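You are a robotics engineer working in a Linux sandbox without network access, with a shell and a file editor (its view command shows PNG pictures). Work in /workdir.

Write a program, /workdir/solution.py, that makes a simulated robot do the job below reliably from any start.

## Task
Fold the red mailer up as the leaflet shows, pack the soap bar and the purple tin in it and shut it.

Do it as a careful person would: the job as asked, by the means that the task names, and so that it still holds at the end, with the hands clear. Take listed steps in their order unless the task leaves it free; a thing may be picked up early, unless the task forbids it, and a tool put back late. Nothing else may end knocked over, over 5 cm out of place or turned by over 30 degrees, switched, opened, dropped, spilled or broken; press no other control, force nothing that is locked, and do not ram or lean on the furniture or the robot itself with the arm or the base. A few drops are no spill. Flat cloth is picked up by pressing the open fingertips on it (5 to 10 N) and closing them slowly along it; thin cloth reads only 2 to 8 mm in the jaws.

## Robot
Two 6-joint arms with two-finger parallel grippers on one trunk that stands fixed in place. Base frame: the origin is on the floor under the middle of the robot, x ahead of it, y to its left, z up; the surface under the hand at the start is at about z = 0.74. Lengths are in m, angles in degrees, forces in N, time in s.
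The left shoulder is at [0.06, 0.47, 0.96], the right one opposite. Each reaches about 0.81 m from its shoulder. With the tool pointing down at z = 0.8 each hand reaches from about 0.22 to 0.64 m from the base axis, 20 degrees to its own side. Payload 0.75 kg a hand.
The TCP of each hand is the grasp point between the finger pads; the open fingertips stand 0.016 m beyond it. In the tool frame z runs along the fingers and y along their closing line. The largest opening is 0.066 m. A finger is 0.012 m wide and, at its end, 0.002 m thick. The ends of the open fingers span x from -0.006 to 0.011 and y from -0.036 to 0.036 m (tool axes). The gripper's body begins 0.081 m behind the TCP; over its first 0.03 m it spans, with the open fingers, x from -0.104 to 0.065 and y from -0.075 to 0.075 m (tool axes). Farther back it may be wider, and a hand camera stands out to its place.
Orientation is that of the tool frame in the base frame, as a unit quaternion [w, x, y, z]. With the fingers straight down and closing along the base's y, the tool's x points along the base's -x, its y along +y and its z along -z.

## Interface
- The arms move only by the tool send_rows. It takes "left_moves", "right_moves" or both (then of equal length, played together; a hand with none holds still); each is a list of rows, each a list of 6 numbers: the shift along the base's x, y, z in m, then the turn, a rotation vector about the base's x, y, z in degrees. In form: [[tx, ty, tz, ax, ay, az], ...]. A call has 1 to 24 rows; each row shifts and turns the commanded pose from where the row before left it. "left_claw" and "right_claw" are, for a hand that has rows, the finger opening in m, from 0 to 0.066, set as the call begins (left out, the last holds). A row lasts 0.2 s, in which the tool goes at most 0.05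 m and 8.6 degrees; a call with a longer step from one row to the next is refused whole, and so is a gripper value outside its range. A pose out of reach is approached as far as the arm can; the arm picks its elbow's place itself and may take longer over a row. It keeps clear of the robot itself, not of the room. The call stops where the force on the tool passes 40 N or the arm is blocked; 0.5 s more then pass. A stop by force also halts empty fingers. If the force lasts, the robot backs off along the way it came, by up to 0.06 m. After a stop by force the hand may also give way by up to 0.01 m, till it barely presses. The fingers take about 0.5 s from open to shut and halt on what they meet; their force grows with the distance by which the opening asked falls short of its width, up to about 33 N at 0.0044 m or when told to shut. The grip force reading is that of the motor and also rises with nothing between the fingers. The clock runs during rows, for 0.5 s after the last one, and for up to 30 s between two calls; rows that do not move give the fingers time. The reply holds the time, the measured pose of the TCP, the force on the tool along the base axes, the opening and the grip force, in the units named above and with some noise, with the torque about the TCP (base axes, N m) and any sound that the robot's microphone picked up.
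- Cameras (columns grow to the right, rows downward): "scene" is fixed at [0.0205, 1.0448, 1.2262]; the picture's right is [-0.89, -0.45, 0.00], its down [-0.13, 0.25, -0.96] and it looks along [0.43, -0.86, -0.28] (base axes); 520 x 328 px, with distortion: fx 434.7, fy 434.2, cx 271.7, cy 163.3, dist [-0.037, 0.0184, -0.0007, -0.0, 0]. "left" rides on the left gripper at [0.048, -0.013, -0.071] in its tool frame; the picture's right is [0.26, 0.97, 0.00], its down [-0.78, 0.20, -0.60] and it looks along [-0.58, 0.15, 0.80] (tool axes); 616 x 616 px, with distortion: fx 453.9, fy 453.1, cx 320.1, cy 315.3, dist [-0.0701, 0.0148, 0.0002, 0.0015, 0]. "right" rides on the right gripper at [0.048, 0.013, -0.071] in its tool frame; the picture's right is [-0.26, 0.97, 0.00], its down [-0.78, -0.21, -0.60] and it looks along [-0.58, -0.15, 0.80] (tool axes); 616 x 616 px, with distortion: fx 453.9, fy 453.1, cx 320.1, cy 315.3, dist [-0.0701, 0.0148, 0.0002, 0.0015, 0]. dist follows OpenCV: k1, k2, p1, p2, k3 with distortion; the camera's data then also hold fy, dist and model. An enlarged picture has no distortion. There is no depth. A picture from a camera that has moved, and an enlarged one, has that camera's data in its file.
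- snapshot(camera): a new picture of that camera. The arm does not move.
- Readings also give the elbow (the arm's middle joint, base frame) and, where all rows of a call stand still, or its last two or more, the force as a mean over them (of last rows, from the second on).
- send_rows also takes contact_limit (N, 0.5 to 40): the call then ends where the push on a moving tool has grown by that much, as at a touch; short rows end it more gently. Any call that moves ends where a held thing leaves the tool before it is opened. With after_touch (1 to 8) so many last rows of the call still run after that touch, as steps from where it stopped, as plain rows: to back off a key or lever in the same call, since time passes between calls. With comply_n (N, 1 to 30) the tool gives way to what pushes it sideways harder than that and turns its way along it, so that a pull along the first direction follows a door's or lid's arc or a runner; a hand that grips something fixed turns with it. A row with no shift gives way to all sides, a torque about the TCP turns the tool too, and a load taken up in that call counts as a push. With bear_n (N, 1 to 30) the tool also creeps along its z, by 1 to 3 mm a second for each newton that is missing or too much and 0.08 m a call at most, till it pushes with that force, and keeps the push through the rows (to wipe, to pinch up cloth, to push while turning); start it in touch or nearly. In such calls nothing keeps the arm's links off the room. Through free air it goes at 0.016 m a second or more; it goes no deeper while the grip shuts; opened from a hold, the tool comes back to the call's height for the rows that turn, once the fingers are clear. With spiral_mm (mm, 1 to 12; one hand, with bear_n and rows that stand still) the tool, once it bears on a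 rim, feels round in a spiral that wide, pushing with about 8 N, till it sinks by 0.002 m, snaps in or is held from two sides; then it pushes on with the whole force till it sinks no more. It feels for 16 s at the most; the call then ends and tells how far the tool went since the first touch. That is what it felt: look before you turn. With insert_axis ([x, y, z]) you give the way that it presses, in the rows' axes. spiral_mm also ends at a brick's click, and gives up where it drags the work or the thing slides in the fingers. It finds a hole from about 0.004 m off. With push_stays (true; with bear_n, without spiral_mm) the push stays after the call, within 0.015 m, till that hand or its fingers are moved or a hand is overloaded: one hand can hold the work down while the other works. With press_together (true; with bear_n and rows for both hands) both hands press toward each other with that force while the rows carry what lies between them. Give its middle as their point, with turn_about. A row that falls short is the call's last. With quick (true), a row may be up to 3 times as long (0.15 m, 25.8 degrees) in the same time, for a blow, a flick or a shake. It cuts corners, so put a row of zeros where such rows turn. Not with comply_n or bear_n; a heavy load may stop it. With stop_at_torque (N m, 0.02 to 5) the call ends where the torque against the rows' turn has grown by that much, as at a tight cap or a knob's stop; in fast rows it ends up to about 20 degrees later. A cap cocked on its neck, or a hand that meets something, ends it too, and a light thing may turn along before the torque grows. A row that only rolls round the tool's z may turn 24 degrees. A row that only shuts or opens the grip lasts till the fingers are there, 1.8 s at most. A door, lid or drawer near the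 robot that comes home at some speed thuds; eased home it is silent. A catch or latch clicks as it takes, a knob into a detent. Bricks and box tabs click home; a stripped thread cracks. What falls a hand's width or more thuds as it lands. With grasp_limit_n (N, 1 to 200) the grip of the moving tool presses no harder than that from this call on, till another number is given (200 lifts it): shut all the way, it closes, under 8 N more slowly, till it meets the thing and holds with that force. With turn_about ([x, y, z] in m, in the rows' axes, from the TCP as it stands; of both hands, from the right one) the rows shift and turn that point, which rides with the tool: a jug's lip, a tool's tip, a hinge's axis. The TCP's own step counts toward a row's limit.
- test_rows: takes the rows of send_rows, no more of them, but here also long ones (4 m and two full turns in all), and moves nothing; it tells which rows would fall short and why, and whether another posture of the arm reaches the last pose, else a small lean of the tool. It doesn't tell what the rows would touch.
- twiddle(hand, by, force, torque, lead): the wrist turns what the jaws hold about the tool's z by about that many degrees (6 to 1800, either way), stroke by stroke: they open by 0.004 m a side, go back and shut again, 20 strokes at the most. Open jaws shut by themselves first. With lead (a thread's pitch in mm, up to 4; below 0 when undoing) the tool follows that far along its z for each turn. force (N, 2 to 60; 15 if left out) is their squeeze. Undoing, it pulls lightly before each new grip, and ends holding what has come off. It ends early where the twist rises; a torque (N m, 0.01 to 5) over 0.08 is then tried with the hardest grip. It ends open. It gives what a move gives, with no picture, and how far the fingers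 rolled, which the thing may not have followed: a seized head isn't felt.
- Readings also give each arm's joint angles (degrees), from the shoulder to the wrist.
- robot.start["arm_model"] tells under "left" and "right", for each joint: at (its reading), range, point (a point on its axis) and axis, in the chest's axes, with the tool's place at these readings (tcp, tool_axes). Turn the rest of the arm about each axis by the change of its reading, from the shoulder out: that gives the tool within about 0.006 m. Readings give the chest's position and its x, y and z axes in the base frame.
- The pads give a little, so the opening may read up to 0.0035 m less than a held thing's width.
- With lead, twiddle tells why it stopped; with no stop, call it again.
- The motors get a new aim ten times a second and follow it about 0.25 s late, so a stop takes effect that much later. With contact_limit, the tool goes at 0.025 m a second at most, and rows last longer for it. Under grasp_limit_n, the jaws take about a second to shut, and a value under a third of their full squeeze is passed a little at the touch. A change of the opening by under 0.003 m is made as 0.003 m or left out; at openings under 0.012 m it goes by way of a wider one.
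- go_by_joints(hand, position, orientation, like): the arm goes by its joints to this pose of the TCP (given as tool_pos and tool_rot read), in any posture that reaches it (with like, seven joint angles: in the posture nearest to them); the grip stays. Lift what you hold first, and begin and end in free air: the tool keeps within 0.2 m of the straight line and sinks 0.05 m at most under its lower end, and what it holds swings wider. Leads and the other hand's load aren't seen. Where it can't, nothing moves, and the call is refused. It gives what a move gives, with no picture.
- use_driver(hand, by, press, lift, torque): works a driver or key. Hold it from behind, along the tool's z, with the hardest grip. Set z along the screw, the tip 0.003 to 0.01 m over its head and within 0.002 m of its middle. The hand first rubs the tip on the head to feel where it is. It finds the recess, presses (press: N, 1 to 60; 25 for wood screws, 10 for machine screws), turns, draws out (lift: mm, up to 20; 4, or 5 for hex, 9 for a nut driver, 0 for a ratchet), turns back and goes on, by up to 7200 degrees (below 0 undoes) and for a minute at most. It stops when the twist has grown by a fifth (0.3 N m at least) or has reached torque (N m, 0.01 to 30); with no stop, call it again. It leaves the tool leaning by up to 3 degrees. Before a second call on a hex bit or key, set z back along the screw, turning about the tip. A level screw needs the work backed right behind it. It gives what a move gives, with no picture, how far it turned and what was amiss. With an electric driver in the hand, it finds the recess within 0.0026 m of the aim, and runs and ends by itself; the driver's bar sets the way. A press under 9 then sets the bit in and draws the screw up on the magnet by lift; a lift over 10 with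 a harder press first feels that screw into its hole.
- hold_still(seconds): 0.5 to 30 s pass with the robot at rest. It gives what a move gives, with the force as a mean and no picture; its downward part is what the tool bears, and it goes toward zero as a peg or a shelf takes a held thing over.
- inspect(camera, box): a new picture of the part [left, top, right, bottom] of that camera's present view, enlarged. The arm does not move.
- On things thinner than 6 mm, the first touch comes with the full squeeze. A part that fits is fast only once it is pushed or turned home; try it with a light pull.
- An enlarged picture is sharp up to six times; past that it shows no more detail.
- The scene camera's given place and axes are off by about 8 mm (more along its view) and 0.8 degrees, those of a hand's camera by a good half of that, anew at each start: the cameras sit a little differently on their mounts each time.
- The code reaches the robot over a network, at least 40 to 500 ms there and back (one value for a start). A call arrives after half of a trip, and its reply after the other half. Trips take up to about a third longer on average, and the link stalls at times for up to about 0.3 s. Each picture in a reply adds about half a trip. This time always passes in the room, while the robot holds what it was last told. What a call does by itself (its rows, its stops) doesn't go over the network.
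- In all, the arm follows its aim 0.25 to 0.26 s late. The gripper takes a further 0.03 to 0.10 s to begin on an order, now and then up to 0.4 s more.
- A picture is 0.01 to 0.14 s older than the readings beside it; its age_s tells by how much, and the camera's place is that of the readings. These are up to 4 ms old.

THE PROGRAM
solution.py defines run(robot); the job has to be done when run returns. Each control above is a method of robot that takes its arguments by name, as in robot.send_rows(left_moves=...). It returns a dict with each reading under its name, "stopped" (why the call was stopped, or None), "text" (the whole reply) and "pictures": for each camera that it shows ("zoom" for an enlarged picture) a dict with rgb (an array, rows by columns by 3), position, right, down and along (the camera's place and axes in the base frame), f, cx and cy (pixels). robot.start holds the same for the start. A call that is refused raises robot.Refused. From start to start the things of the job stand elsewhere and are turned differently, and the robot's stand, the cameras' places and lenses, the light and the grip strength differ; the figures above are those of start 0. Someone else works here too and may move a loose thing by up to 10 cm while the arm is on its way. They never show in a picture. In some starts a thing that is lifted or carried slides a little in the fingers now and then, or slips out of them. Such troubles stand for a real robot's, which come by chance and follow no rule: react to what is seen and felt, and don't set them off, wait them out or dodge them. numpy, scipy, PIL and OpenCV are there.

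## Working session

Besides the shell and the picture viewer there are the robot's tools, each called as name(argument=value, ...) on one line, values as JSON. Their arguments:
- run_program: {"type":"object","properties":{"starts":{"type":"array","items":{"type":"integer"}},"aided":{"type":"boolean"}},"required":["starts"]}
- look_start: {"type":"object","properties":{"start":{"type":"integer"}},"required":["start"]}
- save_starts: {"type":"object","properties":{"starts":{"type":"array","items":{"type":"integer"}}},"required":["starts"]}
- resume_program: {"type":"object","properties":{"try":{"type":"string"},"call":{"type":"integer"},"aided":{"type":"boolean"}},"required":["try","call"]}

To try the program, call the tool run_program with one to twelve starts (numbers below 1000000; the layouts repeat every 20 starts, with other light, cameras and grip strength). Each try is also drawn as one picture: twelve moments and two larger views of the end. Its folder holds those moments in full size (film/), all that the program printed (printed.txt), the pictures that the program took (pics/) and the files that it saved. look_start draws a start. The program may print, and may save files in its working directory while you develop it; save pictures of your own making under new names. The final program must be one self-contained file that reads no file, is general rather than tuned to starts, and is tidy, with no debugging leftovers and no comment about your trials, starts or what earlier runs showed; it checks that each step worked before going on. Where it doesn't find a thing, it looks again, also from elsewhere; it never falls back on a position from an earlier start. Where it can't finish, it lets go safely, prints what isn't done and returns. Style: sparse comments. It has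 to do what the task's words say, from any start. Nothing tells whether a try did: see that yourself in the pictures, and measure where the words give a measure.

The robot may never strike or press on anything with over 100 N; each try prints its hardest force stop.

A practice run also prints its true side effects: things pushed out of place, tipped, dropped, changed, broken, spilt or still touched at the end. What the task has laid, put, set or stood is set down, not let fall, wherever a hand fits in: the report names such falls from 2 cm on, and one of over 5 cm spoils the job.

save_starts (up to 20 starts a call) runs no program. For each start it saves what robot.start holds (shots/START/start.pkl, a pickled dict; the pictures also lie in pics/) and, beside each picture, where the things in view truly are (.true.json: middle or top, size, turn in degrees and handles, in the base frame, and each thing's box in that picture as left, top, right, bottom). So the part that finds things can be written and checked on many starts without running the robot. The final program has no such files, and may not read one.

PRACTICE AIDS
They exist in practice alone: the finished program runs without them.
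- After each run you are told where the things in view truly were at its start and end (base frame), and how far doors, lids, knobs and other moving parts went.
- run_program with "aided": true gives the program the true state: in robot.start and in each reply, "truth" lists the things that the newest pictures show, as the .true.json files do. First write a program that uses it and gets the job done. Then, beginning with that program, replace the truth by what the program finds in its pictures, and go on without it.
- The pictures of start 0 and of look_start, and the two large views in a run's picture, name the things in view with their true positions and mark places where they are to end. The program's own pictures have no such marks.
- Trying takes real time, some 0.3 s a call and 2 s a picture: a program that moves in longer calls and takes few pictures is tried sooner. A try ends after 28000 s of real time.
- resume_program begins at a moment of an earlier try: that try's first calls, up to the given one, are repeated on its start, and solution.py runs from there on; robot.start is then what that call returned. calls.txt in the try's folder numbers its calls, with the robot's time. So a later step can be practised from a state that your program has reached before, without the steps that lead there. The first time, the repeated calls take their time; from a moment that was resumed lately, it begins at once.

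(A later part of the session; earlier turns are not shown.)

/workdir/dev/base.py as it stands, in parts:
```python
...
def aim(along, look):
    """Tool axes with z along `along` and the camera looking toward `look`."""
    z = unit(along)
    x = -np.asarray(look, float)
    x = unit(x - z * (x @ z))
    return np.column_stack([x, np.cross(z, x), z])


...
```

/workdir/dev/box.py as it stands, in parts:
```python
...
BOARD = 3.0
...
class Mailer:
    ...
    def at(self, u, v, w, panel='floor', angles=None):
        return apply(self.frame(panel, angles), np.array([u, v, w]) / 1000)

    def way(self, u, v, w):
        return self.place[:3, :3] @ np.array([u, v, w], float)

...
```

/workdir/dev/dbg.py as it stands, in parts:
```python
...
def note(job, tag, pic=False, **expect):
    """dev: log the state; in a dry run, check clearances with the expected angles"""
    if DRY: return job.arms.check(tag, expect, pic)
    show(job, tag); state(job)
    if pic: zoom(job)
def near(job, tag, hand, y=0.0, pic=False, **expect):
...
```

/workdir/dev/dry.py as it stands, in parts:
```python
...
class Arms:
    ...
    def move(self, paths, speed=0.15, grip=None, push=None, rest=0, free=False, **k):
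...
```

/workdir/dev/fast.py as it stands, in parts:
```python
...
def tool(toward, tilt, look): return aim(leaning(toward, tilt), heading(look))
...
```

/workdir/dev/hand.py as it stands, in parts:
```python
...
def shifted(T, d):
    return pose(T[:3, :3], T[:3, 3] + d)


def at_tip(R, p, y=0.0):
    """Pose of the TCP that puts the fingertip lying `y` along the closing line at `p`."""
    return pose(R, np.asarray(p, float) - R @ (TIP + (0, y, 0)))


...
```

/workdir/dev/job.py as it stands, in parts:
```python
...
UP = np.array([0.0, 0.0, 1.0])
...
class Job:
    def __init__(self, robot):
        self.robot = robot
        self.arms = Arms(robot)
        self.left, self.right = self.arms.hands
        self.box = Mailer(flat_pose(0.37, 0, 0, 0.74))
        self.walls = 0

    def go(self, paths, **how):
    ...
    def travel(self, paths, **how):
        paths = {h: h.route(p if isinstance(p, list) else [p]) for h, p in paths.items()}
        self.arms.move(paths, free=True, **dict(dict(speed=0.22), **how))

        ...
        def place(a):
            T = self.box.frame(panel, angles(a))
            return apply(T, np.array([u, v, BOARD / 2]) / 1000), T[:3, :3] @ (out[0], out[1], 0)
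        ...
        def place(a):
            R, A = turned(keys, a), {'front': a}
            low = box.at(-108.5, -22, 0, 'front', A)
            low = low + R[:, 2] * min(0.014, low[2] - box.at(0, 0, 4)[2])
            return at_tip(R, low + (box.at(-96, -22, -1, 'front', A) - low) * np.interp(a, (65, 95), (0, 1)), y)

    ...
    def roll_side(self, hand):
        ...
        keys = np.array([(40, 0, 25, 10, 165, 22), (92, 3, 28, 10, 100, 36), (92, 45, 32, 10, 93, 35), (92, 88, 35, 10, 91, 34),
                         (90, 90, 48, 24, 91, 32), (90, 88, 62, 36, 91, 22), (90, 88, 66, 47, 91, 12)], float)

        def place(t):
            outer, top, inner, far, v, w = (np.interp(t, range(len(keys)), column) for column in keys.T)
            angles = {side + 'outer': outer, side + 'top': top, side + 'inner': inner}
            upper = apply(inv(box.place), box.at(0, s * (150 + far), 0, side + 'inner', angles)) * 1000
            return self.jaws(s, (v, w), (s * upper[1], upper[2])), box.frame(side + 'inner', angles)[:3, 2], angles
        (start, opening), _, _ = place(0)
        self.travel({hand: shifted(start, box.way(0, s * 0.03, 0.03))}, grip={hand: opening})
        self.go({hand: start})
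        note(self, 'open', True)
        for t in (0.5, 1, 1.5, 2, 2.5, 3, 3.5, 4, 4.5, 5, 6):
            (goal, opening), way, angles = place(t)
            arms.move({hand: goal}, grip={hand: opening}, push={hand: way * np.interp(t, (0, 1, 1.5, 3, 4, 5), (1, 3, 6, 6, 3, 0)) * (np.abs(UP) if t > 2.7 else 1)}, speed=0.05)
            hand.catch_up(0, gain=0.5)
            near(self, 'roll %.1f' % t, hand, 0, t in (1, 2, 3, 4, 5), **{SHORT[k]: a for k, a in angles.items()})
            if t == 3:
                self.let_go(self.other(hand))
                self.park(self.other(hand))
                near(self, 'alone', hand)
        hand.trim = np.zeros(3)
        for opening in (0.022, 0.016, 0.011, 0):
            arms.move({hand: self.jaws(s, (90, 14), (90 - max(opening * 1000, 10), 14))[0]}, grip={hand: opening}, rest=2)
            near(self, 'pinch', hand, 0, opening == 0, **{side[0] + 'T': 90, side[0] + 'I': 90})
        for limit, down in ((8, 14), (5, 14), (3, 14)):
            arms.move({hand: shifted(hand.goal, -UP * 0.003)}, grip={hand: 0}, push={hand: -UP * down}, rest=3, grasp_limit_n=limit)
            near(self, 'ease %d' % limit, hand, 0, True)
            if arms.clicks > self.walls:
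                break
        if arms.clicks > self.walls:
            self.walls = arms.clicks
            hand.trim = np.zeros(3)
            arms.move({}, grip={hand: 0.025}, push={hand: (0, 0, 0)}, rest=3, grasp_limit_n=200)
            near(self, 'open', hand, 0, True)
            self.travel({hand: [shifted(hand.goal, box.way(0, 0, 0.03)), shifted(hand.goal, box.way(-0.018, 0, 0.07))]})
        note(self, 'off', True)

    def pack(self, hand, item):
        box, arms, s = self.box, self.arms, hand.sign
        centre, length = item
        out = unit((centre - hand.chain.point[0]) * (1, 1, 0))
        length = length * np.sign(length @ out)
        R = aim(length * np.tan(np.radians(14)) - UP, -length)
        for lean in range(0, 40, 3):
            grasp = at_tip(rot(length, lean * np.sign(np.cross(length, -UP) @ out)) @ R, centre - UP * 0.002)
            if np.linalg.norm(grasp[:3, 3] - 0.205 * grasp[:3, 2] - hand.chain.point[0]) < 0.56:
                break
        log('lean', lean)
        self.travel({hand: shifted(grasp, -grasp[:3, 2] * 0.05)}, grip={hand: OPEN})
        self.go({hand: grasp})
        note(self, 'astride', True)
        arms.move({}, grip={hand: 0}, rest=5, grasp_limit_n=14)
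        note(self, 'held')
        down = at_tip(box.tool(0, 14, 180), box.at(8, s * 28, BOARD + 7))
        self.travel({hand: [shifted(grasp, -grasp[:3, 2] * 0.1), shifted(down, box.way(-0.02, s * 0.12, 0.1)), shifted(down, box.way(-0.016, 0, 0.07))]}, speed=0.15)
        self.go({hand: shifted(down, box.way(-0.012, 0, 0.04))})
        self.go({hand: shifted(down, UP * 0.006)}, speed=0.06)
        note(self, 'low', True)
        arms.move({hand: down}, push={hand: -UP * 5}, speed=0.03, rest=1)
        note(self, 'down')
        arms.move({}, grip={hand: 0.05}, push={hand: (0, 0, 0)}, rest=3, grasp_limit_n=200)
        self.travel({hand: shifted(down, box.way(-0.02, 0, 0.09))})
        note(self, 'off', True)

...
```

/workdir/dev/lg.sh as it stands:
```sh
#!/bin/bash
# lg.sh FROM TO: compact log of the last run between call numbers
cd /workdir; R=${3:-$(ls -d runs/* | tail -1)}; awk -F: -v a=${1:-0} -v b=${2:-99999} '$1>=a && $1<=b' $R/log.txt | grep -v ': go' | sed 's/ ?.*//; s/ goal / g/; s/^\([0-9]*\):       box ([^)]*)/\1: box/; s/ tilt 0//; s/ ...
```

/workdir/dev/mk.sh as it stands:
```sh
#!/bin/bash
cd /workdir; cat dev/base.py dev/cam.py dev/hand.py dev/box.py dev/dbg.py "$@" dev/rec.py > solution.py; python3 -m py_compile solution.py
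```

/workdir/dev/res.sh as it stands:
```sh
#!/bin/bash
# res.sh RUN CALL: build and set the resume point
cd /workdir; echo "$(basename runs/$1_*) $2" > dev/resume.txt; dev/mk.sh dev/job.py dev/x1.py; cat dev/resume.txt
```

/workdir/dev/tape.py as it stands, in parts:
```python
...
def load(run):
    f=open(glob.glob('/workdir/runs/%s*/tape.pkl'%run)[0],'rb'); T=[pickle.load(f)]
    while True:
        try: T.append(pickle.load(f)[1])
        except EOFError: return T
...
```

```bash
cd /workdir; python3 - <<'E'
s=open('dev/job.py').read()
a=s.index("        for limit, down in ((8, 14), (5, 14), (3, 14)):"); b=s.index("    def pack(")
s=s[:a]+'''        for limit, down in ((8, 14), (5, 14), (3, 14)):
            arms.move({hand: shifted(hand.goal, -UP * 0.003)}, grip={hand: 0}, push={hand: -UP * down}, rest=3, grasp_limit_n=limit)
            near(self, 'ease %d' % limit, hand, 0, True)
            if arms.clicks > clicks:
                break
        hand.trim = np.zeros(3)
        arms.move({}, grip={hand: 0.025}, push={hand: (0, 0, 0)}, rest=3, grasp_limit_n=200)
        near(self, 'open', hand, 0, True)
        self.travel({hand: [shifted(hand.goal, box.way(0, 0, 0.03)), shifted(hand.goal, box.way(-0.018, 0, 0.07))]})
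        note(self, 'off', True)

'''+s[b:]
s=s.replace("        (start, opening), _, _ = place(0)\n","        (start, opening), _, _ = place(0)\n        clicks = arms.clicks\n")
s=s.replace("        self.walls = 0\n","")
open('dev/job.py','w').write(s)
E
dev/res.sh 041 521
```

```text
041_start1 521
```

resume_program(try="runs/041_start1", call=521, aided=true)

```text
start 1: the program crashed; ended at 732 s after 113 calls; force stops 0; side effects: gift box left side is still touched; gift box left inner is still touched; purple tin was let fall 3 cm into its place; picture: runs/043_start1/film.png
truly, at the start (base frame, m): red mailer middle [0.363, 0.002, 0.741], turned -97.0 degrees; soap bar middle [0.655, 0.265, 0.749], turned -63.0 degrees; red mailer inside top [0.367, 0.001, 0.743], turned -97.0 degrees; purple tin middle [0.62, -0.215, 0.749], turned 115.0 degrees; red mailer right outer wall middle [0.348, -0.113, 0.741], turned to -0.0 degrees (shut 90.0, open 0.0); red mailer right wall top middle [0.345, -0.144, 0.741], turned to 0.0 degrees (shut 90.0, open 0.0); red mailer right front ear middle [0.27, -0.096, 0.741], turned to -0.0 degrees (shut 90.0, open 0.0); red mailer right inner wall middle [0.341, -0.174, 0.741], turned to 0.0 degrees (shut 90.0, open 0.0); red mailer right back ear middle [0.429, -0.116, 0.741], turned to 0.0 degrees (shut 90.0, open 0.0); red mailer front wall middle [0.282, 0.012, 0.741], turned to 0.0 degrees (shut 90.0, open 0.0); red mailer back wall middle [0.444, -0.008, 0.741], turned to -0.0 degrees (shut 90.0, open 0.0); red mailer right lid wing middle [0.512, -0.115, 0.741], turned to 0.0 degrees (shut 90.0, open 0.0); red mailer lid middle [0.523, -0.018, 0.741], turned to -0.0 degrees (shut 90.0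, open 0.0); red mailer left outer wall middle [0.378, 0.117, 0.741], turned to -0.0 degrees (shut 90.0, open 0.0); red mailer left front ear middle [0.297, 0.12, 0.741], turned to -0.0 degrees (shut 90.0, open 0.0); red mailer left back ear middle [0.456, 0.1, 0.741], turned to 0.0 degrees (shut 90.0, open 0.0)
truly, at the end (base frame, m): red mailer middle [0.405, 0.127, 0.742], turned -152.0 degrees; purple tin middle [0.38, -0.031, 0.749], turned 173.0 degrees; red mailer left inner wall middle [0.478, 0.165, 0.77], turned to 92.4 degrees (shut 90.0, open 0.0); red mailer left outer wall middle [0.484, 0.168, 0.769], turned to 89.6 degrees (shut 90.0, open 0.0); red mailer left lid wing middle [0.505, 0.146, 0.844], turned to 0.2 degrees (shut 90.0, open 0.0); red mailer front wall middle [0.38, 0.175, 0.769], turned to 89.5 degrees (shut 90.0, open 0.0); red mailer lid middle [0.419, 0.1, 0.843], turned to 27.1 degrees (shut 90.0, open 0.0); red mailer back wall middle [0.43, 0.079, 0.769], turned to 90.0 degrees (shut 90.0, open 0.0); red mailer tuck flap middle [0.403, 0.131, 0.911], turned to 0.1 degrees (shut 90.0, open 0.0); red mailer right wall top middle [0.33, 0.087, 0.796], turned to 95.0 degrees (shut 90.0, open 0.0); red mailer right outer wall middle [0.327, 0.086, 0.769], turned to 89.5 degrees (shut 90.0, open 0.0); red mailer right lid wing middle [0.334, 0.055, 0.844], turned to -1.7 degrees (shut 90.0, open 0.0); orange salt slab middle [0.33, -0.384, 0.753], turned -94.0 degrees; pink salt slab middle [0.42, -0.386, 0.753], turned -94.0 degrees; red salt slab middle [0.515, -0.386, 0.753], turned -86.0 degrees; white salt slab middle [0.605, -0.388, 0.753], turned -86.0 degrees
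truly, parts that move: red mailer right outer wall turns from 90 (shut) to 0 (open) degrees: -0 at the start, -0 to 90.5 on the way, 89.5 at the end; red mailer right wall top turns from 90 (shut) to 0 (open) degrees: 0 at the start, 0 to 98.2 on the way, 95 at the end; red mailer right front ear turns from 90 (shut) to 0 (open) degrees: -0 at the start, -0 to 93.5 on the way, 89.5 at the end; red mailer right inner wall turns from 90 (shut) to 0 (open) degrees: 0 at the start, 0 to 106.9 on the way, 85.3 at the end; red mailer right back ear turns from 90 (shut) to 0 (open) degrees: 0 at the start, 0 to 91.3 on the way, 89.5 at the end; red mailer front wall turns from 90 (shut) to 0 (open) degrees: 0 at the start, 0 to 89.5 on the way, 89.5 at the end; red mailer back wall turns from 90 (shut) to 0 (open) degrees: -0 at the start, -0 to 91.4 on the way, 90 at the end; red mailer right lid wing turns from 90 (shut) to 0 (open) degrees: 0 at the start, -2 to 10.9 on the way, -1.7 at the end
Traceback (most recent call last):
  File "solution.py", line 1033, in run
    _run(REC)
    ~~~~^^^^^
  File "solution.py", line 995, in run
    stages(job, [begin, S(job.front), S(job.start_wing), S(job.lift_back), S(job.fold_back), S(job.ears, R), S(job.ears, L),
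    ~~~~~~^^^^^^^^^^^^^^^^^^^^^^^^^^^^^^^^^^^^^^^^^^^^^^^^^^^^^^^^^^^^^^^^^^^^^^^^^^^^^^^^^^^^^^^^^^^^^^^^^^^^^^^^^^^^^^^^^^
  File "solution.py", line 474, in stages
    f()
    ~^^
  File "solution.py", line 998, in <lambda>
    lambda: (job.clamp(L), job.look(), job.crease_tuck(R), job.look()), lambda: (job.fold_tuck(R), job.look()), S(lambda: (job.fold_wing(R), job.unclamp(L))),
                                       ~~~~~~~~~~~~~~~^^^
  File "solution.py", line 904, in crease_tuck
    self.travel({hand: shifted(start, -start[:3, 2] * 0.06)}, grip={hand: OPEN})
    ~~~~~~~~~~~^^^^^^^^^^^^^^^^^^^^^^^^^^^^^^^^^^^^^^^^^^^^^^^^^^^^^^^^^^^^^^^^^
  File "solution.py", line 524, in travel
    self.arms.move(paths, free=True, **dict(dict(speed=0.22), **how))
    ~~~~~~~~~~~~~~^^^^^^^^^^^^^^^^^^^^^^^^^^^^^^^^^^^^^^^^^^^^^^^^^^^
  File "solution.py", line 314, in move
    self.play(plan, dict({h.side + '_claw': float(w) for h, w in grip.items()}, **extra))
    ~~~~~~~~~^^^^^^^^^^^^^^^^^^^^^^^^^^^^^^^^^^^^^^^^^^^^^^^^^^^^^^^^^^^^^^^^^^^^^^^^^^^^
  File "solution.py", line 323, in play
    rows = {h.side + '_moves': [h.row(*step) for step in steps[:24]] for h, steps in plan.items()}
                                ~~~~~^^^^^^^
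  File "solution.py", line 263, in row
    raise Trouble('the %s hand cannot reach %s' % (self.side, np.round(goal[:3, 3], 3)))
<run_path>.Trouble: the right hand cannot reach [ 0.3 -0.1  0.9]
```

```bash
cd /workdir; W=210 dev/lg.sh 565 700 | sed 's/F=8[89] B=8[89] //; s/[lr][FB]e=90 //g'; grep inspect runs/043_start1/calls.txt | tail -9
```

```text
566: pinch r (-1.4 -84.1 13.5) g(-1 -84 14) F (-1 -1 -2) w8 box (3 1) 0.6 lO=90 lT=81 lI=98 rO=90 rT=74 rI=107 
568: pinch r (-0.8 -84.5 13.9) g(-1 -85 14) F (0 1 -0) w8 box (5 0) 0.2 lO=90 lT=81 lI=98 rO=90 rT=73 rI=107 
571: ease 8 r (-1.4 -86.0 6.6) g(-1 -85 11) F (2 4 13) w9 box (4 -1) 0.0 lT=81 lI=98 rO=90 rT=81 rI=100 ['heard: click, click'] 
574: open r (2.3 -84.2 9.9) g(-1 -85 11) F (0 1 -2) w25 box (4 1) -0.4 lO=90 lT=81 lI=98 rO=90 rT=81 rI=98 
576: off | r (-20 -86 77) e(-1 -1 -4) F(2 2 -1) w24.9 
577: box -6.4 moved (4 1) -0.4 lT=81 lI=98 rO=90 rT=81 rI=98
580: box -6.0 moved (4 1) 0.0 lO=90 lT=81 lI=98 rO=90 rT=81 rI=98
580: ==== checkpoint after stage 11
580: lean 12
586: astride | l (253 298 8) e(1 1 1) F(6 -1 -2) w66.1 
587: box -6.0 moved (-0 0) 0.0 rO=90 rT=81 rI=98
589: held | l (252 298 8) e(0 0 1) F(4 -1 -1) w42.6 
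590: box -6.0 moved (-0 0) 0.0 rO=90 rT=81 rI=98
599: low | l (8 27 17) e(0 -1 1) F(-3 3 2) w42.6 
600: box -6.5 moved (2 -1) -0.5 lO=90 lT=81 lI=98 rO=90 rT=81 rI=98
602: down | l (9 25 11) e(1 -3 1) F(1 -3 6) w42.0 
603: box -6.6 moved (3 -2) -0.6 lO=90 lT=81 lI=98 rO=90 rT=81 rI=98
605: off | l (-13 28 100) e(-1 0 0) F(2 -2 -1) w49.8 
606: box -6.7 moved (3 -2) -0.7 lO=90 lT=81 lI=98 rT=81 rI=98
609: box -7.0 moved (3 -2) -1.0 lO=90 lT=81 lI=98 rO=90 rT=81 rI=98
609: ==== checkpoint after stage 12
609: lean 18
611: astride | r (267 -176 10) e(-0 1 3) F(-14 -4 10) w66.1 
612: box -7.0 moved (-0 -0) 0.0 B=89 lO=90 lT=81 lI=98 rBe=90
614: held | r (270 -175 7) e(3 2 0) F(-6 -2 3) w44.0 
615: box -7.0 moved (-0 -0) 0.0 B=89 lO=90 lT=81 lI=98 rBe=90
618: low | r (12 -4 60) e(4 24 44) F(-8 -9 28) w43.4 
619: box -43.8 moved (-13 141) -36.8 tilt 26 F=90 B=90 lid=47 lO=90 lT=86 lI=94 rFe=89 rBe=89 rO=89 rT=96 rI=85 rW=11
621: down | r (14 -4 57) e(6 24 47) F(-5 -5 30) w43.4 
622: box -49.4 moved (-2 139) -42.4 tilt 30 F=90 B=90 lid=59 lO=89 lT=88 lI=91 rO=90 rT=95 rI=85 rW=-2
624: off | r (-13 -25 100) e(-1 3 0) F(0 -1 -1) w50.4 
625: box -62.4 moved (13 136) -55.4 F=90 B=90 lid=27 lT=88 lI=91 rO=90 rT=95 rI=85 rW=-2
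628: box -62.3 moved (13 136) -55.3 F=90 lid=27 lO=90 lT=88 lI=91 rO=90 rT=95 rI=85 rW=-2
628: ==== checkpoint after stage 13
632: clamp | l (-25 85 44) e(2 0 -0) F(-3 2 1) w8.7 
633: box -62.3 moved (0 -0) -0.0 F=90 B=90 lid=27 lO=90 lT=88 lI=92 rO=90 rT=95 rI=85
634: box -62.3 moved (0 -0) -0.0 F=90 B=90 lid=27 lO=90 lT=88 lI=92 rO=90 rT=95 rI=85
  File "solution.py", line 998, in <lambda>
    lambda: (job.clamp(L), job.look(), job.crease_tuck(R), job.look()), lambda: (job.fold_tuck(R), job.look()), S(lambda: (job.fold_wing(R), job.unclamp(L))),
572 647.5 s inspect
575 650.0 s inspect
578 651.4 s inspect
588 668.3 s inspect
601 690.6 s inspect
607 695.3 s inspect
613 702.8 s inspect
620 712.7 s inspect
626 717.2 s inspect
```

View /workdir/runs/043_start1/film.png

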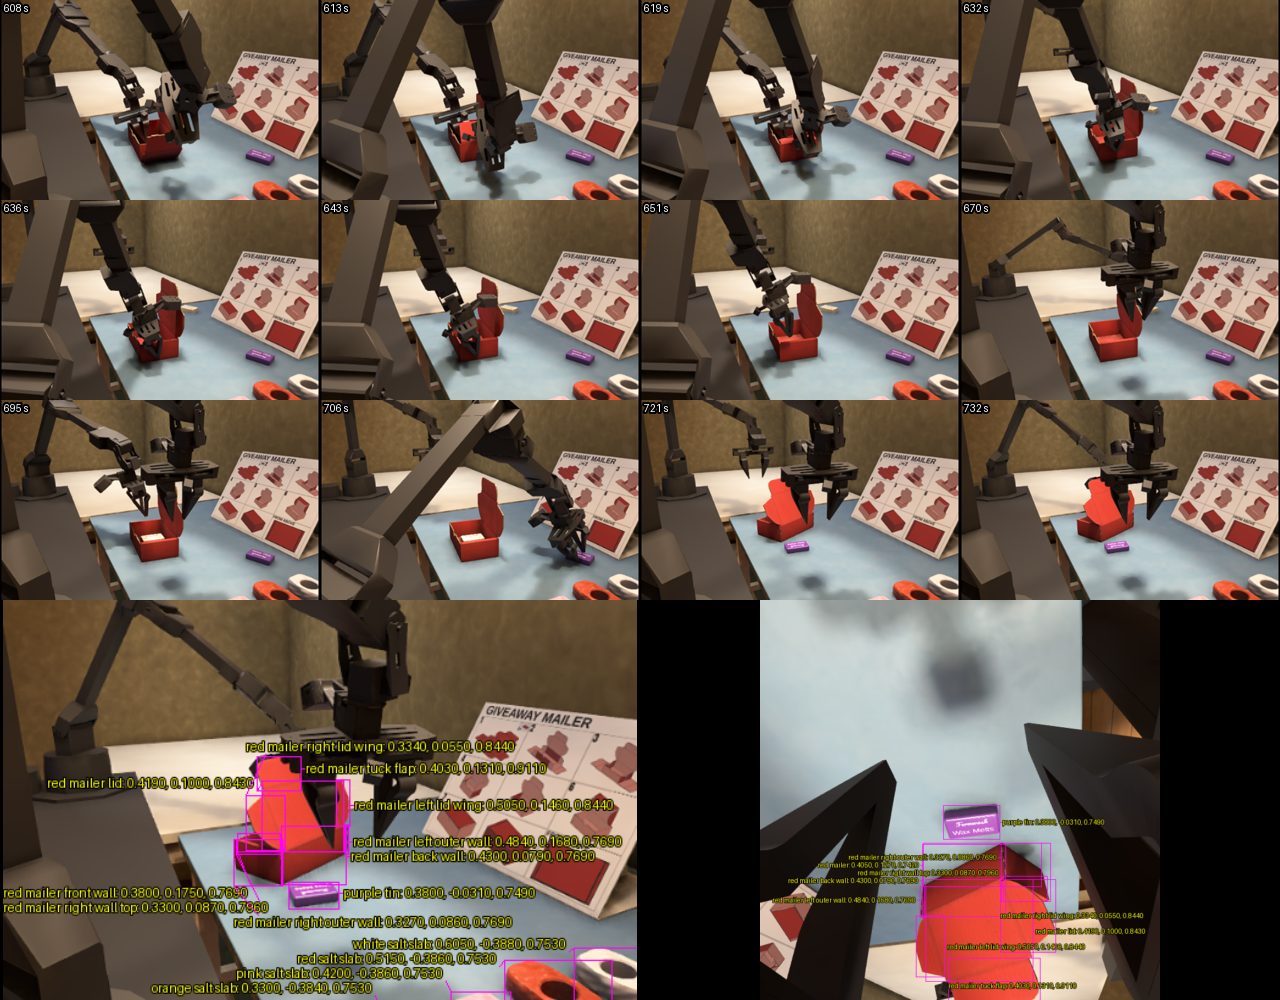

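```bash
cd /workdir; python3 dev/dry.py dev/job.py dev/x1.py 12 astride held low down off | head -12; sed -n 612,622p runs/043_start1/calls.txt; cat dev/tape.py
```

```text
astride          r box 25 f+1-rT@0.0 | q [18, 57, 56, 2, 48, 133]
held              | q
low              l box 12 cam-lid@1.0 | q [59, 45, 78, -15, 49, -119]
down             l box 11 cam-lid@1.0 | q [59, 46, 78, -15, 48, -119]
off              l box 3 f-1-lI@0.1 | q [61, 35, 79, -13, 58, -120]
astride           | q [30, 56, 59, -21, 49, -71]
held              | q
low              r box 4 block-tuck@0.3 | q [61, 47, 74, -16, 54, -103]
down             r box 11 cam-lid@1.0 | q [61, 48, 74, -16, 54, -103]
off              r box 3 f+1-rI@0.1 | q [63, 38, 74, -15, 64, -104]
astride          l box -5 f-1-lO@0.0 | q [31, 27, 109, 106, 53, 48]
off              l box -5 f-1-lO@0.2; r box 5 f-1-tuck@0.4 | q [33, 20, 131, 136, 58, -35]
612 702.6 s snapshot
613 702.8 s inspect
614 705.5 s send_rows
615 705.5 s snapshot
616 709.9 s send_rows
617 710.9 s send_rows
618 712.5 s send_rows
619 712.6 s snapshot
620 712.7 s inspect
621 714.0 s send_rows
622 714.1 s snapshot
# python3 dev/tape.py RUN side calls... : fingertips in box frame from the tape (start-1 offsets)
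import sys, pickle, glob
for f in ('base','cam','hand'): exec(open('/workdir/dev/%s.py'%f).read())
np.set_printoptions(suppress=True, linewidth=200, precision=1)
def load(run):
    f=open(glob.glob('/workdir/runs/%s*/tape.pkl'%run)[0],'rb'); T=[pickle.load(f)]
    while True:
        try: T.append(pickle.load(f)[1])
        except EOFError: return T
if __name__=='__main__':
    T=load(sys.argv[1]); s=sys.argv[2]; h=Hand(T[0],s)
    h.offset[:]={'left':[0.4,0.4,0.1,-0.9,-0.9,0.8],'right':[0.8,-0.4,1.3,-1.1,-3.2,2.2]}[s]
    B=inv(flat_pose(0.3629,0.002,-7.263,0.74))
    for a in sys.argv[3:]:
        lo,hi=(a.split('-')*2)[:2]
        for n in range(int(lo),int(hi)+1):
            r=T[n]
            if s+'_tool_pos' not in r: continue
            h.take(r); print(n,'t%.1f'%r['time'],*[apply(B,h.tip(y*h.width/2))*1000 for y in (1,-1)],'F',h.force,'T',np.array(r[s+'_wrist_torque'])*10,'w%.1f'%(h.width*1000),r[s+'_finger_force'])
```

```bash
cd /workdir; python3 - <<'E'
import pickle,numpy as np
np.set_printoptions(suppress=True,linewidth=200,precision=3)
f=open('runs/043_start1/tape.pkl','rb'); pickle.load(f); n=521
while True:
    try: name,r=pickle.load(f)
    except EOFError: break
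    n+=1
    if 608<=n<=620 and 'right_tool_pos' in r: print(n,name,r['time'],r['right_tool_pos'],r['right_joint angles'],r['right_contact_force'],r['stopped'])
E
ls runs/043_start1/film; ls runs/043_start1/pics | tail -32 | tr '\n' ' '
```

```text
608 send_rows 699.4 [0.3362, -0.2643, 0.9383] [30.8, -0.3, 0.0, 115.1, 11.5, 62.1, -65.8] [1.1, 1.3, 0.9] None
610 send_rows 701.5 [0.5932, -0.2169, 0.8048] [30.7, 49.6, 0.0, 63.4, -19.4, 55.2, -72.7] [-4.5, -3.5, 0.4] None
611 send_rows 702.5 [0.6119, -0.22, 0.7638] [29.5, 56.6, 0.0, 58.1, -19.9, 52.7, -73.2] [-13.6, -4.4, 9.7] None
614 send_rows 705.5 [0.6145, -0.2199, 0.7613] [29.4, 57.1, 0.0, 57.7, -20.2, 52.1, -73.5] [-5.8, -2.1, 2.6] None
616 send_rows 709.9 [0.3588, -0.0415, 0.8339] [59.9, 39.7, 0.0, 74.7, -14.0, 63.3, -107.3] [-3.9, -7.1, 2.3] None
617 send_rows 710.9 [0.3651, -0.0302, 0.83] [59.9, 40.6, 0.0, 73.9, -14.4, 60.3, -106.9] [-7.6, -7.1, 20.4] None
618 send_rows 712.5 [0.3831, -0.0206, 0.8156] [58.7, 43.6, 0.0, 71.6, -14.9, 56.8, -108.3] [-8.3, -9.3, 27.7] None
00_608s.png
01_613s.png
02_619s.png
03_632s.png
04_636s.png
05_643s.png
06_651s.png
07_670s.png
08_695s.png
09_706s.png
10_721s.png
11_732s.png
652_zoom.json 652_zoom.png 654_scene.json 654_scene.png 657_scene.json 657_scene.png 658_zoom.json 658_zoom.png 660_scene.json 660_scene.png 663_scene.json 663_scene.png 664_zoom.json 664_zoom.png 666_scene.json 666_scene.png 670_scene.json 670_scene.png 671_zoom.json 671_zoom.png 673_scene.json 673_scene.png 676_scene.json 676_scene.png 677_zoom.json 677_zoom.png 679_scene.json 679_scene.png 684_scene.json 684_scene.png 685_scene.json 685_scene.png 
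```

```bash
cd /workdir; python3 - <<'E'
s=open('dev/job.py').read()
s=s.replace("R = aim(length * np.tan(np.radians(14)) - UP, -length)","R = aim(length * np.tan(np.radians(17)) - UP, -length)")
s=s.replace("down = at_tip(box.tool(0, 14, 180), box.at(8, s * 28, BOARD + 7))","down = at_tip(box.tool(0, 17, 180), box.at(5, s * 27, BOARD + 7))")
s=s.replace("self.travel({hand: [shifted(grasp, -grasp[:3, 2] * 0.1), shifted(down, box.way(-0.02, s * 0.12, 0.1)), shifted(down, box.way(-0.016, 0, 0.07))]}, speed=0.15)",
"self.travel({hand: [shifted(grasp, -grasp[:3, 2] * 0.1), shifted(down, box.way(-0.01, s * 0.26, 0.12)), shifted(down, box.way(-0.02, s * 0.12, 0.1)), shifted(down, box.way(-0.016, 0, 0.08))]}, speed=0.15)")
s=s.replace("arms.move({}, grip={hand: 0.05}, push={hand: (0, 0, 0)}, rest=3, grasp_limit_n=200)\n        self.travel({hand: shifted(down, box.way(-0.02, 0, 0.09))})",
"arms.move({}, grip={hand: 0.049}, push={hand: (0, 0, 0)}, rest=3, grasp_limit_n=200)\n        self.travel({hand: [shifted(down, box.way(-0.01, 0, 0.03)), shifted(down, box.way(-0.025, 0, 0.1))]})")
open('dev/job.py','w').write(s)
E
python3 dev/dry.py dev/job.py dev/x1.py 12 | cut -c1-200; dev/res.sh 043 609
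```

```text
astride          r box 25 f+1-rT@0.0 | q [17, 56, 60, 6, 44, 129]
held              | q
low              l box 20 cam-lid@1.0 | q [60, 44, 81, -19, 46, -115]
down             l box 20 f+1-F@1.0 | q [60, 45, 81, -19, 46, -115]
off              l box 4 f-1-lI@0.1 | q [63, 32, 82, -17, 57, -116]
astride           | q [31, 57, 58, -25, 51, -68]
held              | q
low              r box 20 cam-lid@1.0 | q [62, 47, 76, -20, 53, -99]
down             r box 20 f+1-F@1.0 | q [62, 47, 76, -20, 53, -99]
off              r box 4 f+1-rI@0.1 | q [65, 36, 75, -18, 64, -101]
clamp            l box -5 f-1-lO@1.0 | q
astride          l box -5 f-1-lO@0.0 | q [31, 27, 109, 106, 53, 48]
at 35            l box -5 f-1-lO@0.1; r box -6 f-1-tuck@1.0 | q [35, 24, 117, 125, 49, 2]
at 70            l box -5 f-1-lO@0.2; r box -6 f-1-tuck@1.0 | q [38, 27, 122, 143, 57, -45]
at 105           l box -5 f-1-lO@0.2; r box -6 f-1-tuck@0.2 | q [39, 35, 122, 151, 71, -83]
back             l box -5 f-1-lO@0.1; r box -7 f-1-tuck@0.7 | q [38, 26, 122, 140, 54, -35]
off              l box -5 f-1-lO@0.2; r box 5 f-1-tuck@0.4 | q [33, 20, 131, 136, 58, -35]
behind           l box -5 f-1-lO@0.0; r box 16 f-1-tuck@1.0 | q [44, 34, 64, 18, 68, 137]
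at 60            l box -5 f-1-lO@0.5; r box -4 f-1-tuck@1.0 | q [45, 33, 69, 18, 64, 137]
at 75            l box -5 f-1-lO@1.0; r box -3 f-1-tuck@1.0 | q [46, 33, 71, 18, 62, 137]
at 90            l box -5 f-1-lO@1.0; r box -3 f-1-tuck@1.0 | q [46, 33, 72, 19, 60, 137]
at 110           l box -5 f-1-lO@1.0; r box -3 f-1-tuck@1.0 | q [46, 34, 73, 19, 59, 136]
at 130           l box -5 f-1-lO@1.0; r box -2 f-1-tuck@1.0 | q [46, 35, 74, 19, 57, 135]
at 150           l box -5 f-1-lO@1.0; r box -1 f-1-tuck@1.0 | q [45, 36, 74, 20, 56, 134]
at 170           l box -5 f-1-lO@1.0; r box -1 f-1-tuck@1.0 | q [45, 37, 73, 20, 56, 134]
back 135         l box -5 f-1-lO@1.0; r box -2 f-1-tuck@1.0 | q [46, 35, 74, 19, 57, 135]
back 110         l box -5 f-1-lO@1.0; r box -3 f-1-tuck@1.0 | q [46, 34, 73, 19, 59, 136]
back 80          l box -5 f-1-lO@0.5; r box 0 f+1-lid@0.5 | q [46, 33, 71, 18, 62, 137]
off              l box -5 f-1-lO@0.2; r box 18 f+1-tuck@0.2 | q [44, 27, 70, 18, 69, 137]
behind           l box -5 f-1-lO@0.0; r box 8 f+1-rW@1.0 | q [22, 39, 109, 108, 65, -144]
at 15            l box -5 f-1-lO@0.3; r box -5 f+1-rW@1.0 | q [23, 36, 116, 111, 66, -149]
at 40            l box -5 f-1-lO@0.5; r box -3 f+1-rW@1.0 | q [25, 35, 118, 113, 65, -150]
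at 65            l box -5 f-1-lO@0.5; r box -3 f+1-rW@0.5 | q [27, 34, 118, 116, 64, -151]
at 90            l box -5 f-1-lO@0.5; r box -2 f+1-rW@0.5 | q [30, 35, 117, 117, 63, -151]
at 110           l box -5 f-1-lO@1.0; r box -2 f+1-rW@1.0 | q [31, 36, 115, 118, 62, -150]
at 130           l box -5 f-1-lO@1.0; r box -1 f+1-rW@1.0 | q [32, 37, 113, 119, 61, -149]
at 145           l box -5 f-1-lO@1.0; r box -1 f+1-rW@1.0 | q [33, 37, 111, 119, 60, -148]
at 156           l box -5 f-1-lO@1.0; r box -1 f+1-rW@1.0 | q [33, 38, 110, 119, 60, -147]
back 135         l box -5 f-1-lO@1.0; r box -1 f+1-rW@1.0 | q [32, 37, 112, 119, 60, -149]
back 110         l box -5 f-1-lO@1.0; r box -2 f+1-rW@1.0 | q [31, 36, 115, 118, 62, -150]
back 80          l box -5 f-1-lO@0.5; r box 1 f-1-lid@0.5 | q [29, 35, 118, 117, 63, -151]
off              l box -5 f-1-lO@0.2; r box 19 f-1-rW@0.2 | q [20, 30, 125, 110, 68, -152]
clamp            l box 8 f-1-lO@0.0; r box -5 f+1-rO@1.0; r plat 18 block-p@1.0 | q
behind           l box 8 f-1-lW@1.0; r box -5 f+1-rO@0.1; r plat 18 block-p@0.1 | q [20, 49, 86, 90, 73, -129]
at 15            l box -5 f-1-lW@1.0; r box -5 f+1-rO@0.3; r plat 18 block-p@0.3 | q [21, 44, 95, 91, 73, -134]
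at 40            l box -3 f-1-lW@1.0; r box -5 f+1-rO@0.5; r plat 18 block-p@0.5 | q [22, 43, 98, 93, 72, -136]
at 65            l box -3 f-1-lW@0.5; r box -5 f+1-rO@0.5; r plat 18 block-p@0.5 | q [24, 42, 100, 95, 71, -137]
at 90            l box -2 f-1-lW@0.5; r box -5 f+1-rO@0.5; r plat 18 block-p@0.5 | q [26, 42, 100, 96, 70, -137]
at 110           l box -2 f-1-lW@1.0; r box -5 f+1-rO@1.0; r plat 18 block-p@1.0 | q [27, 43, 99, 97, 69, -136]
at 130           l box -1 f-1-lW@1.0; r box -5 f+1-rO@1.0; r plat 18 block-p@1.0 | q [29, 43, 97, 98, 68, -135]
at 145           l box -1 f-1-lW@1.0; r box -5 f+1-rO@1.0; r plat 18 block-p@1.0 | q [29, 44, 95, 98, 67, -135]
at 156           l box -1 f-1-lW@1.0; r box -5 f+1-rO@1.0; r plat 18 block-p@1.0 | q [29, 45, 94, 98, 67, -134]
back 135         l box -1 f-1-lW@1.0; r box -5 f+1-rO@1.0; r plat 18 block-p@1.0 | q [29, 44, 96, 98, 68, -135]
back 110         l box -2 f-1-lW@1.0; r box -5 f+1-rO@1.0; r plat 18 block-p@1.0 | q [27, 43, 99, 97, 69, -136]
back 80          l box 1 f+1-lid@0.5; r box -5 f+1-rO@0.5; r plat 18 block-p@0.5 | q [25, 42, 100, 96, 70, -137]
off              l box 19 f+1-lW@0.2; r box -5 f+1-rO@0.2; r plat 18 block-p@0.2 | q [17, 38, 104, 90, 75, -137]
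behind           l box -1 f-1-F@0.7; r box 5 f+1-tuck@1.0; r plat 18 block-p@0.0 | q [50, 41, 60, 8, 68, -35]
at 15            l box -1 f-1-F@0.3; r box 1 f-1-lid@1.0 | q [54, 37, 67, 8, 64, -32]
at 32            l box -1 f-1-F@0.5; r box 0 f-1-lid@1.0 | q [56, 35, 72, 7, 60, -30]
at 48            l box -1 f-1-F@0.5; r box -0 f-1-lid@1.0 | q [58, 34, 76, 7, 57, -28]
guide 51         l box -1 f-1-F@1.0; r box -1 f-1-lid@1.0 | q [56, 36, 74, 8, 58, -30]
guide 53         l box -1 f-1-F@0.2; r box -2 f-1-lid@0.2 | q [63, 32, 84, -15, 45, -13]
guide 63         l box -1 f-1-F@0.5; r box -1 f+1-tuck@0.5; hands 26 rail-f+1@1.0 | q [68, 32, 90, -34, 39, 5]
guide 74         l box -1 f-1-F@0.5; r box -1 f+1-tuck@0.5; hands 14 rail-block@1.0 | q [72, 34, 96, -59, 37, 28]
open             l box 4 f-1-F@0.0; r box -1 f-1-lid@1.0; hands 10 rail-block@0.1 | q [60, 36, 81, 7, 50, -26]
shut             r box -2 f-1-lid@1.0 | q [61, 38, 83, 7, 47, -26]
off              r box 8 f-1-lid@0.1 | q [60, 29, 82, 6, 57, -26]
end               | q [32, 0, 116, 10, 59, -63] [32, 0, 116, 10, 59, -63]
043_start1 609
```

resume_program(try="runs/043_start1", call=609, aided=true)

```text
start 1: the program ran to its end; ended at 939 s after 215 calls; force stops 0; side effects: none; picture: runs/044_start1/film.png
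truly, at the start (base frame, m): red mailer middle [0.363, 0.002, 0.741], turned -97.0 degrees; soap bar middle [0.655, 0.265, 0.749], turned -63.0 degrees; red mailer inside top [0.367, 0.001, 0.743], turned -97.0 degrees; purple tin middle [0.62, -0.215, 0.749], turned 115.0 degrees; red mailer right outer wall middle [0.348, -0.113, 0.741], turned to -0.0 degrees (shut 90.0, open 0.0); red mailer right wall top middle [0.345, -0.144, 0.741], turned to 0.0 degrees (shut 90.0, open 0.0); red mailer right front ear middle [0.27, -0.096, 0.741], turned to -0.0 degrees (shut 90.0, open 0.0); red mailer right inner wall middle [0.341, -0.174, 0.741], turned to 0.0 degrees (shut 90.0, open 0.0); red mailer right back ear middle [0.429, -0.116, 0.741], turned to 0.0 degrees (shut 90.0, open 0.0); red mailer front wall middle [0.282, 0.012, 0.741], turned to 0.0 degrees (shut 90.0, open 0.0); red mailer back wall middle [0.444, -0.008, 0.741], turned to -0.0 degrees (shut 90.0, open 0.0); red mailer right lid wing middle [0.512, -0.115, 0.741], turned to 0.0 degrees (shut 90.0, open 0.0); red mailer lid middle [0.523, -0.018, 0.741], turned to -0.0 degrees (shut 90.0, open 0.0); red mailer left outer wall middle [0.378, 0.117, 0.741], turned to -0.0 degrees (shut 90.0, open 0.0); red mailer left front ear middle [0.297, 0.12, 0.741], turned to -0.0 degrees (shut 90.0, open 0.0); red mailer left back ear middle [0.456, 0.1, 0.741], turned to 0.0 degrees (shut 90.0, open 0.0)
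truly, at the end (base frame, m): red mailer middle [0.346, -0.01, 0.741], turned -105.0 degrees; soap bar middle [0.363, 0.013, 0.752], turned -14.0 degrees; red mailer inside top [0.35, -0.011, 0.743], turned -105.0 degrees; purple tin middle [0.341, -0.041, 0.752], turned 164.0 degrees; red mailer right lid wing middle [0.33, -0.084, 0.824], turned to 94.3 degrees (shut 90.0, open 0.0); red mailer right wall top middle [0.324, -0.093, 0.797], turned to 81.1 degrees (shut 90.0, open 0.0); orange salt slab middle [0.33, -0.384, 0.753], turned -94.0 degrees; red mailer left lid wing middle [0.368, 0.062, 0.824], turned to 93.4 degrees (shut 90.0, open 0.0); red mailer right outer wall middle [0.323, -0.096, 0.769], turned to 89.6 degrees (shut 90.0, open 0.0); red mailer left wall top middle [0.367, 0.072, 0.797], turned to 80.6 degrees (shut 90.0, open 0.0); red mailer right inner wall middle [0.325, -0.089, 0.771], turned to 98.1 degrees (shut 90.0, open 0.0); pink salt slab middle [0.42, -0.386, 0.753], turned -94.0 degrees; red mailer left front ear middle [0.338, 0.08, 0.768], turned to 89.5 degrees (shut 90.0, open 0.0); red mailer left outer wall middle [0.368, 0.075, 0.769], turned to 89.6 degrees (shut 90.0, open 0.0); red mailer left inner wall middle [0.366, 0.069, 0.771], turned to 98.6 degrees (shut 90.0, open 0.0); red mailer lid middle [0.364, -0.015, 0.836], turned to 39.4 degrees (shut 90.0, open 0.0)
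truly, parts that move: red mailer right outer wall turns from 90 (shut) to 0 (open) degrees: -0 at the start, -0 to 90.5 on the way, 89.6 at the end; red mailer right wall top turns from 90 (shut) to 0 (open) degrees: 0 at the start, 0 to 98.2 on the way, 81.1 at the end; red mailer right front ear turns from 90 (shut) to 0 (open) degrees: -0 at the start, -0 to 93.5 on the way, 89.5 at the end; red mailer right inner wall turns from 90 (shut) to 0 (open) degrees: 0 at the start, 0 to 106.9 on the way, 98.1 at the end; red mailer right back ear turns from 90 (shut) to 0 (open) degrees: 0 at the start, 0 to 91.3 on the way, 89.5 at the end; red mailer front wall turns from 90 (shut) to 0 (open) degrees: 0 at the start, 0 to 90.7 on the way, 89.3 at the end; red mailer back wall turns from 90 (shut) to 0 (open) degrees: -0 at the start, -0 to 91.4 on the way, 91 at the end; red mailer right lid wing turns from 90 (shut) to 0 (open) degrees: 0 at the start, -0.3 to 158.1 on the way, 94.3 at the end
```

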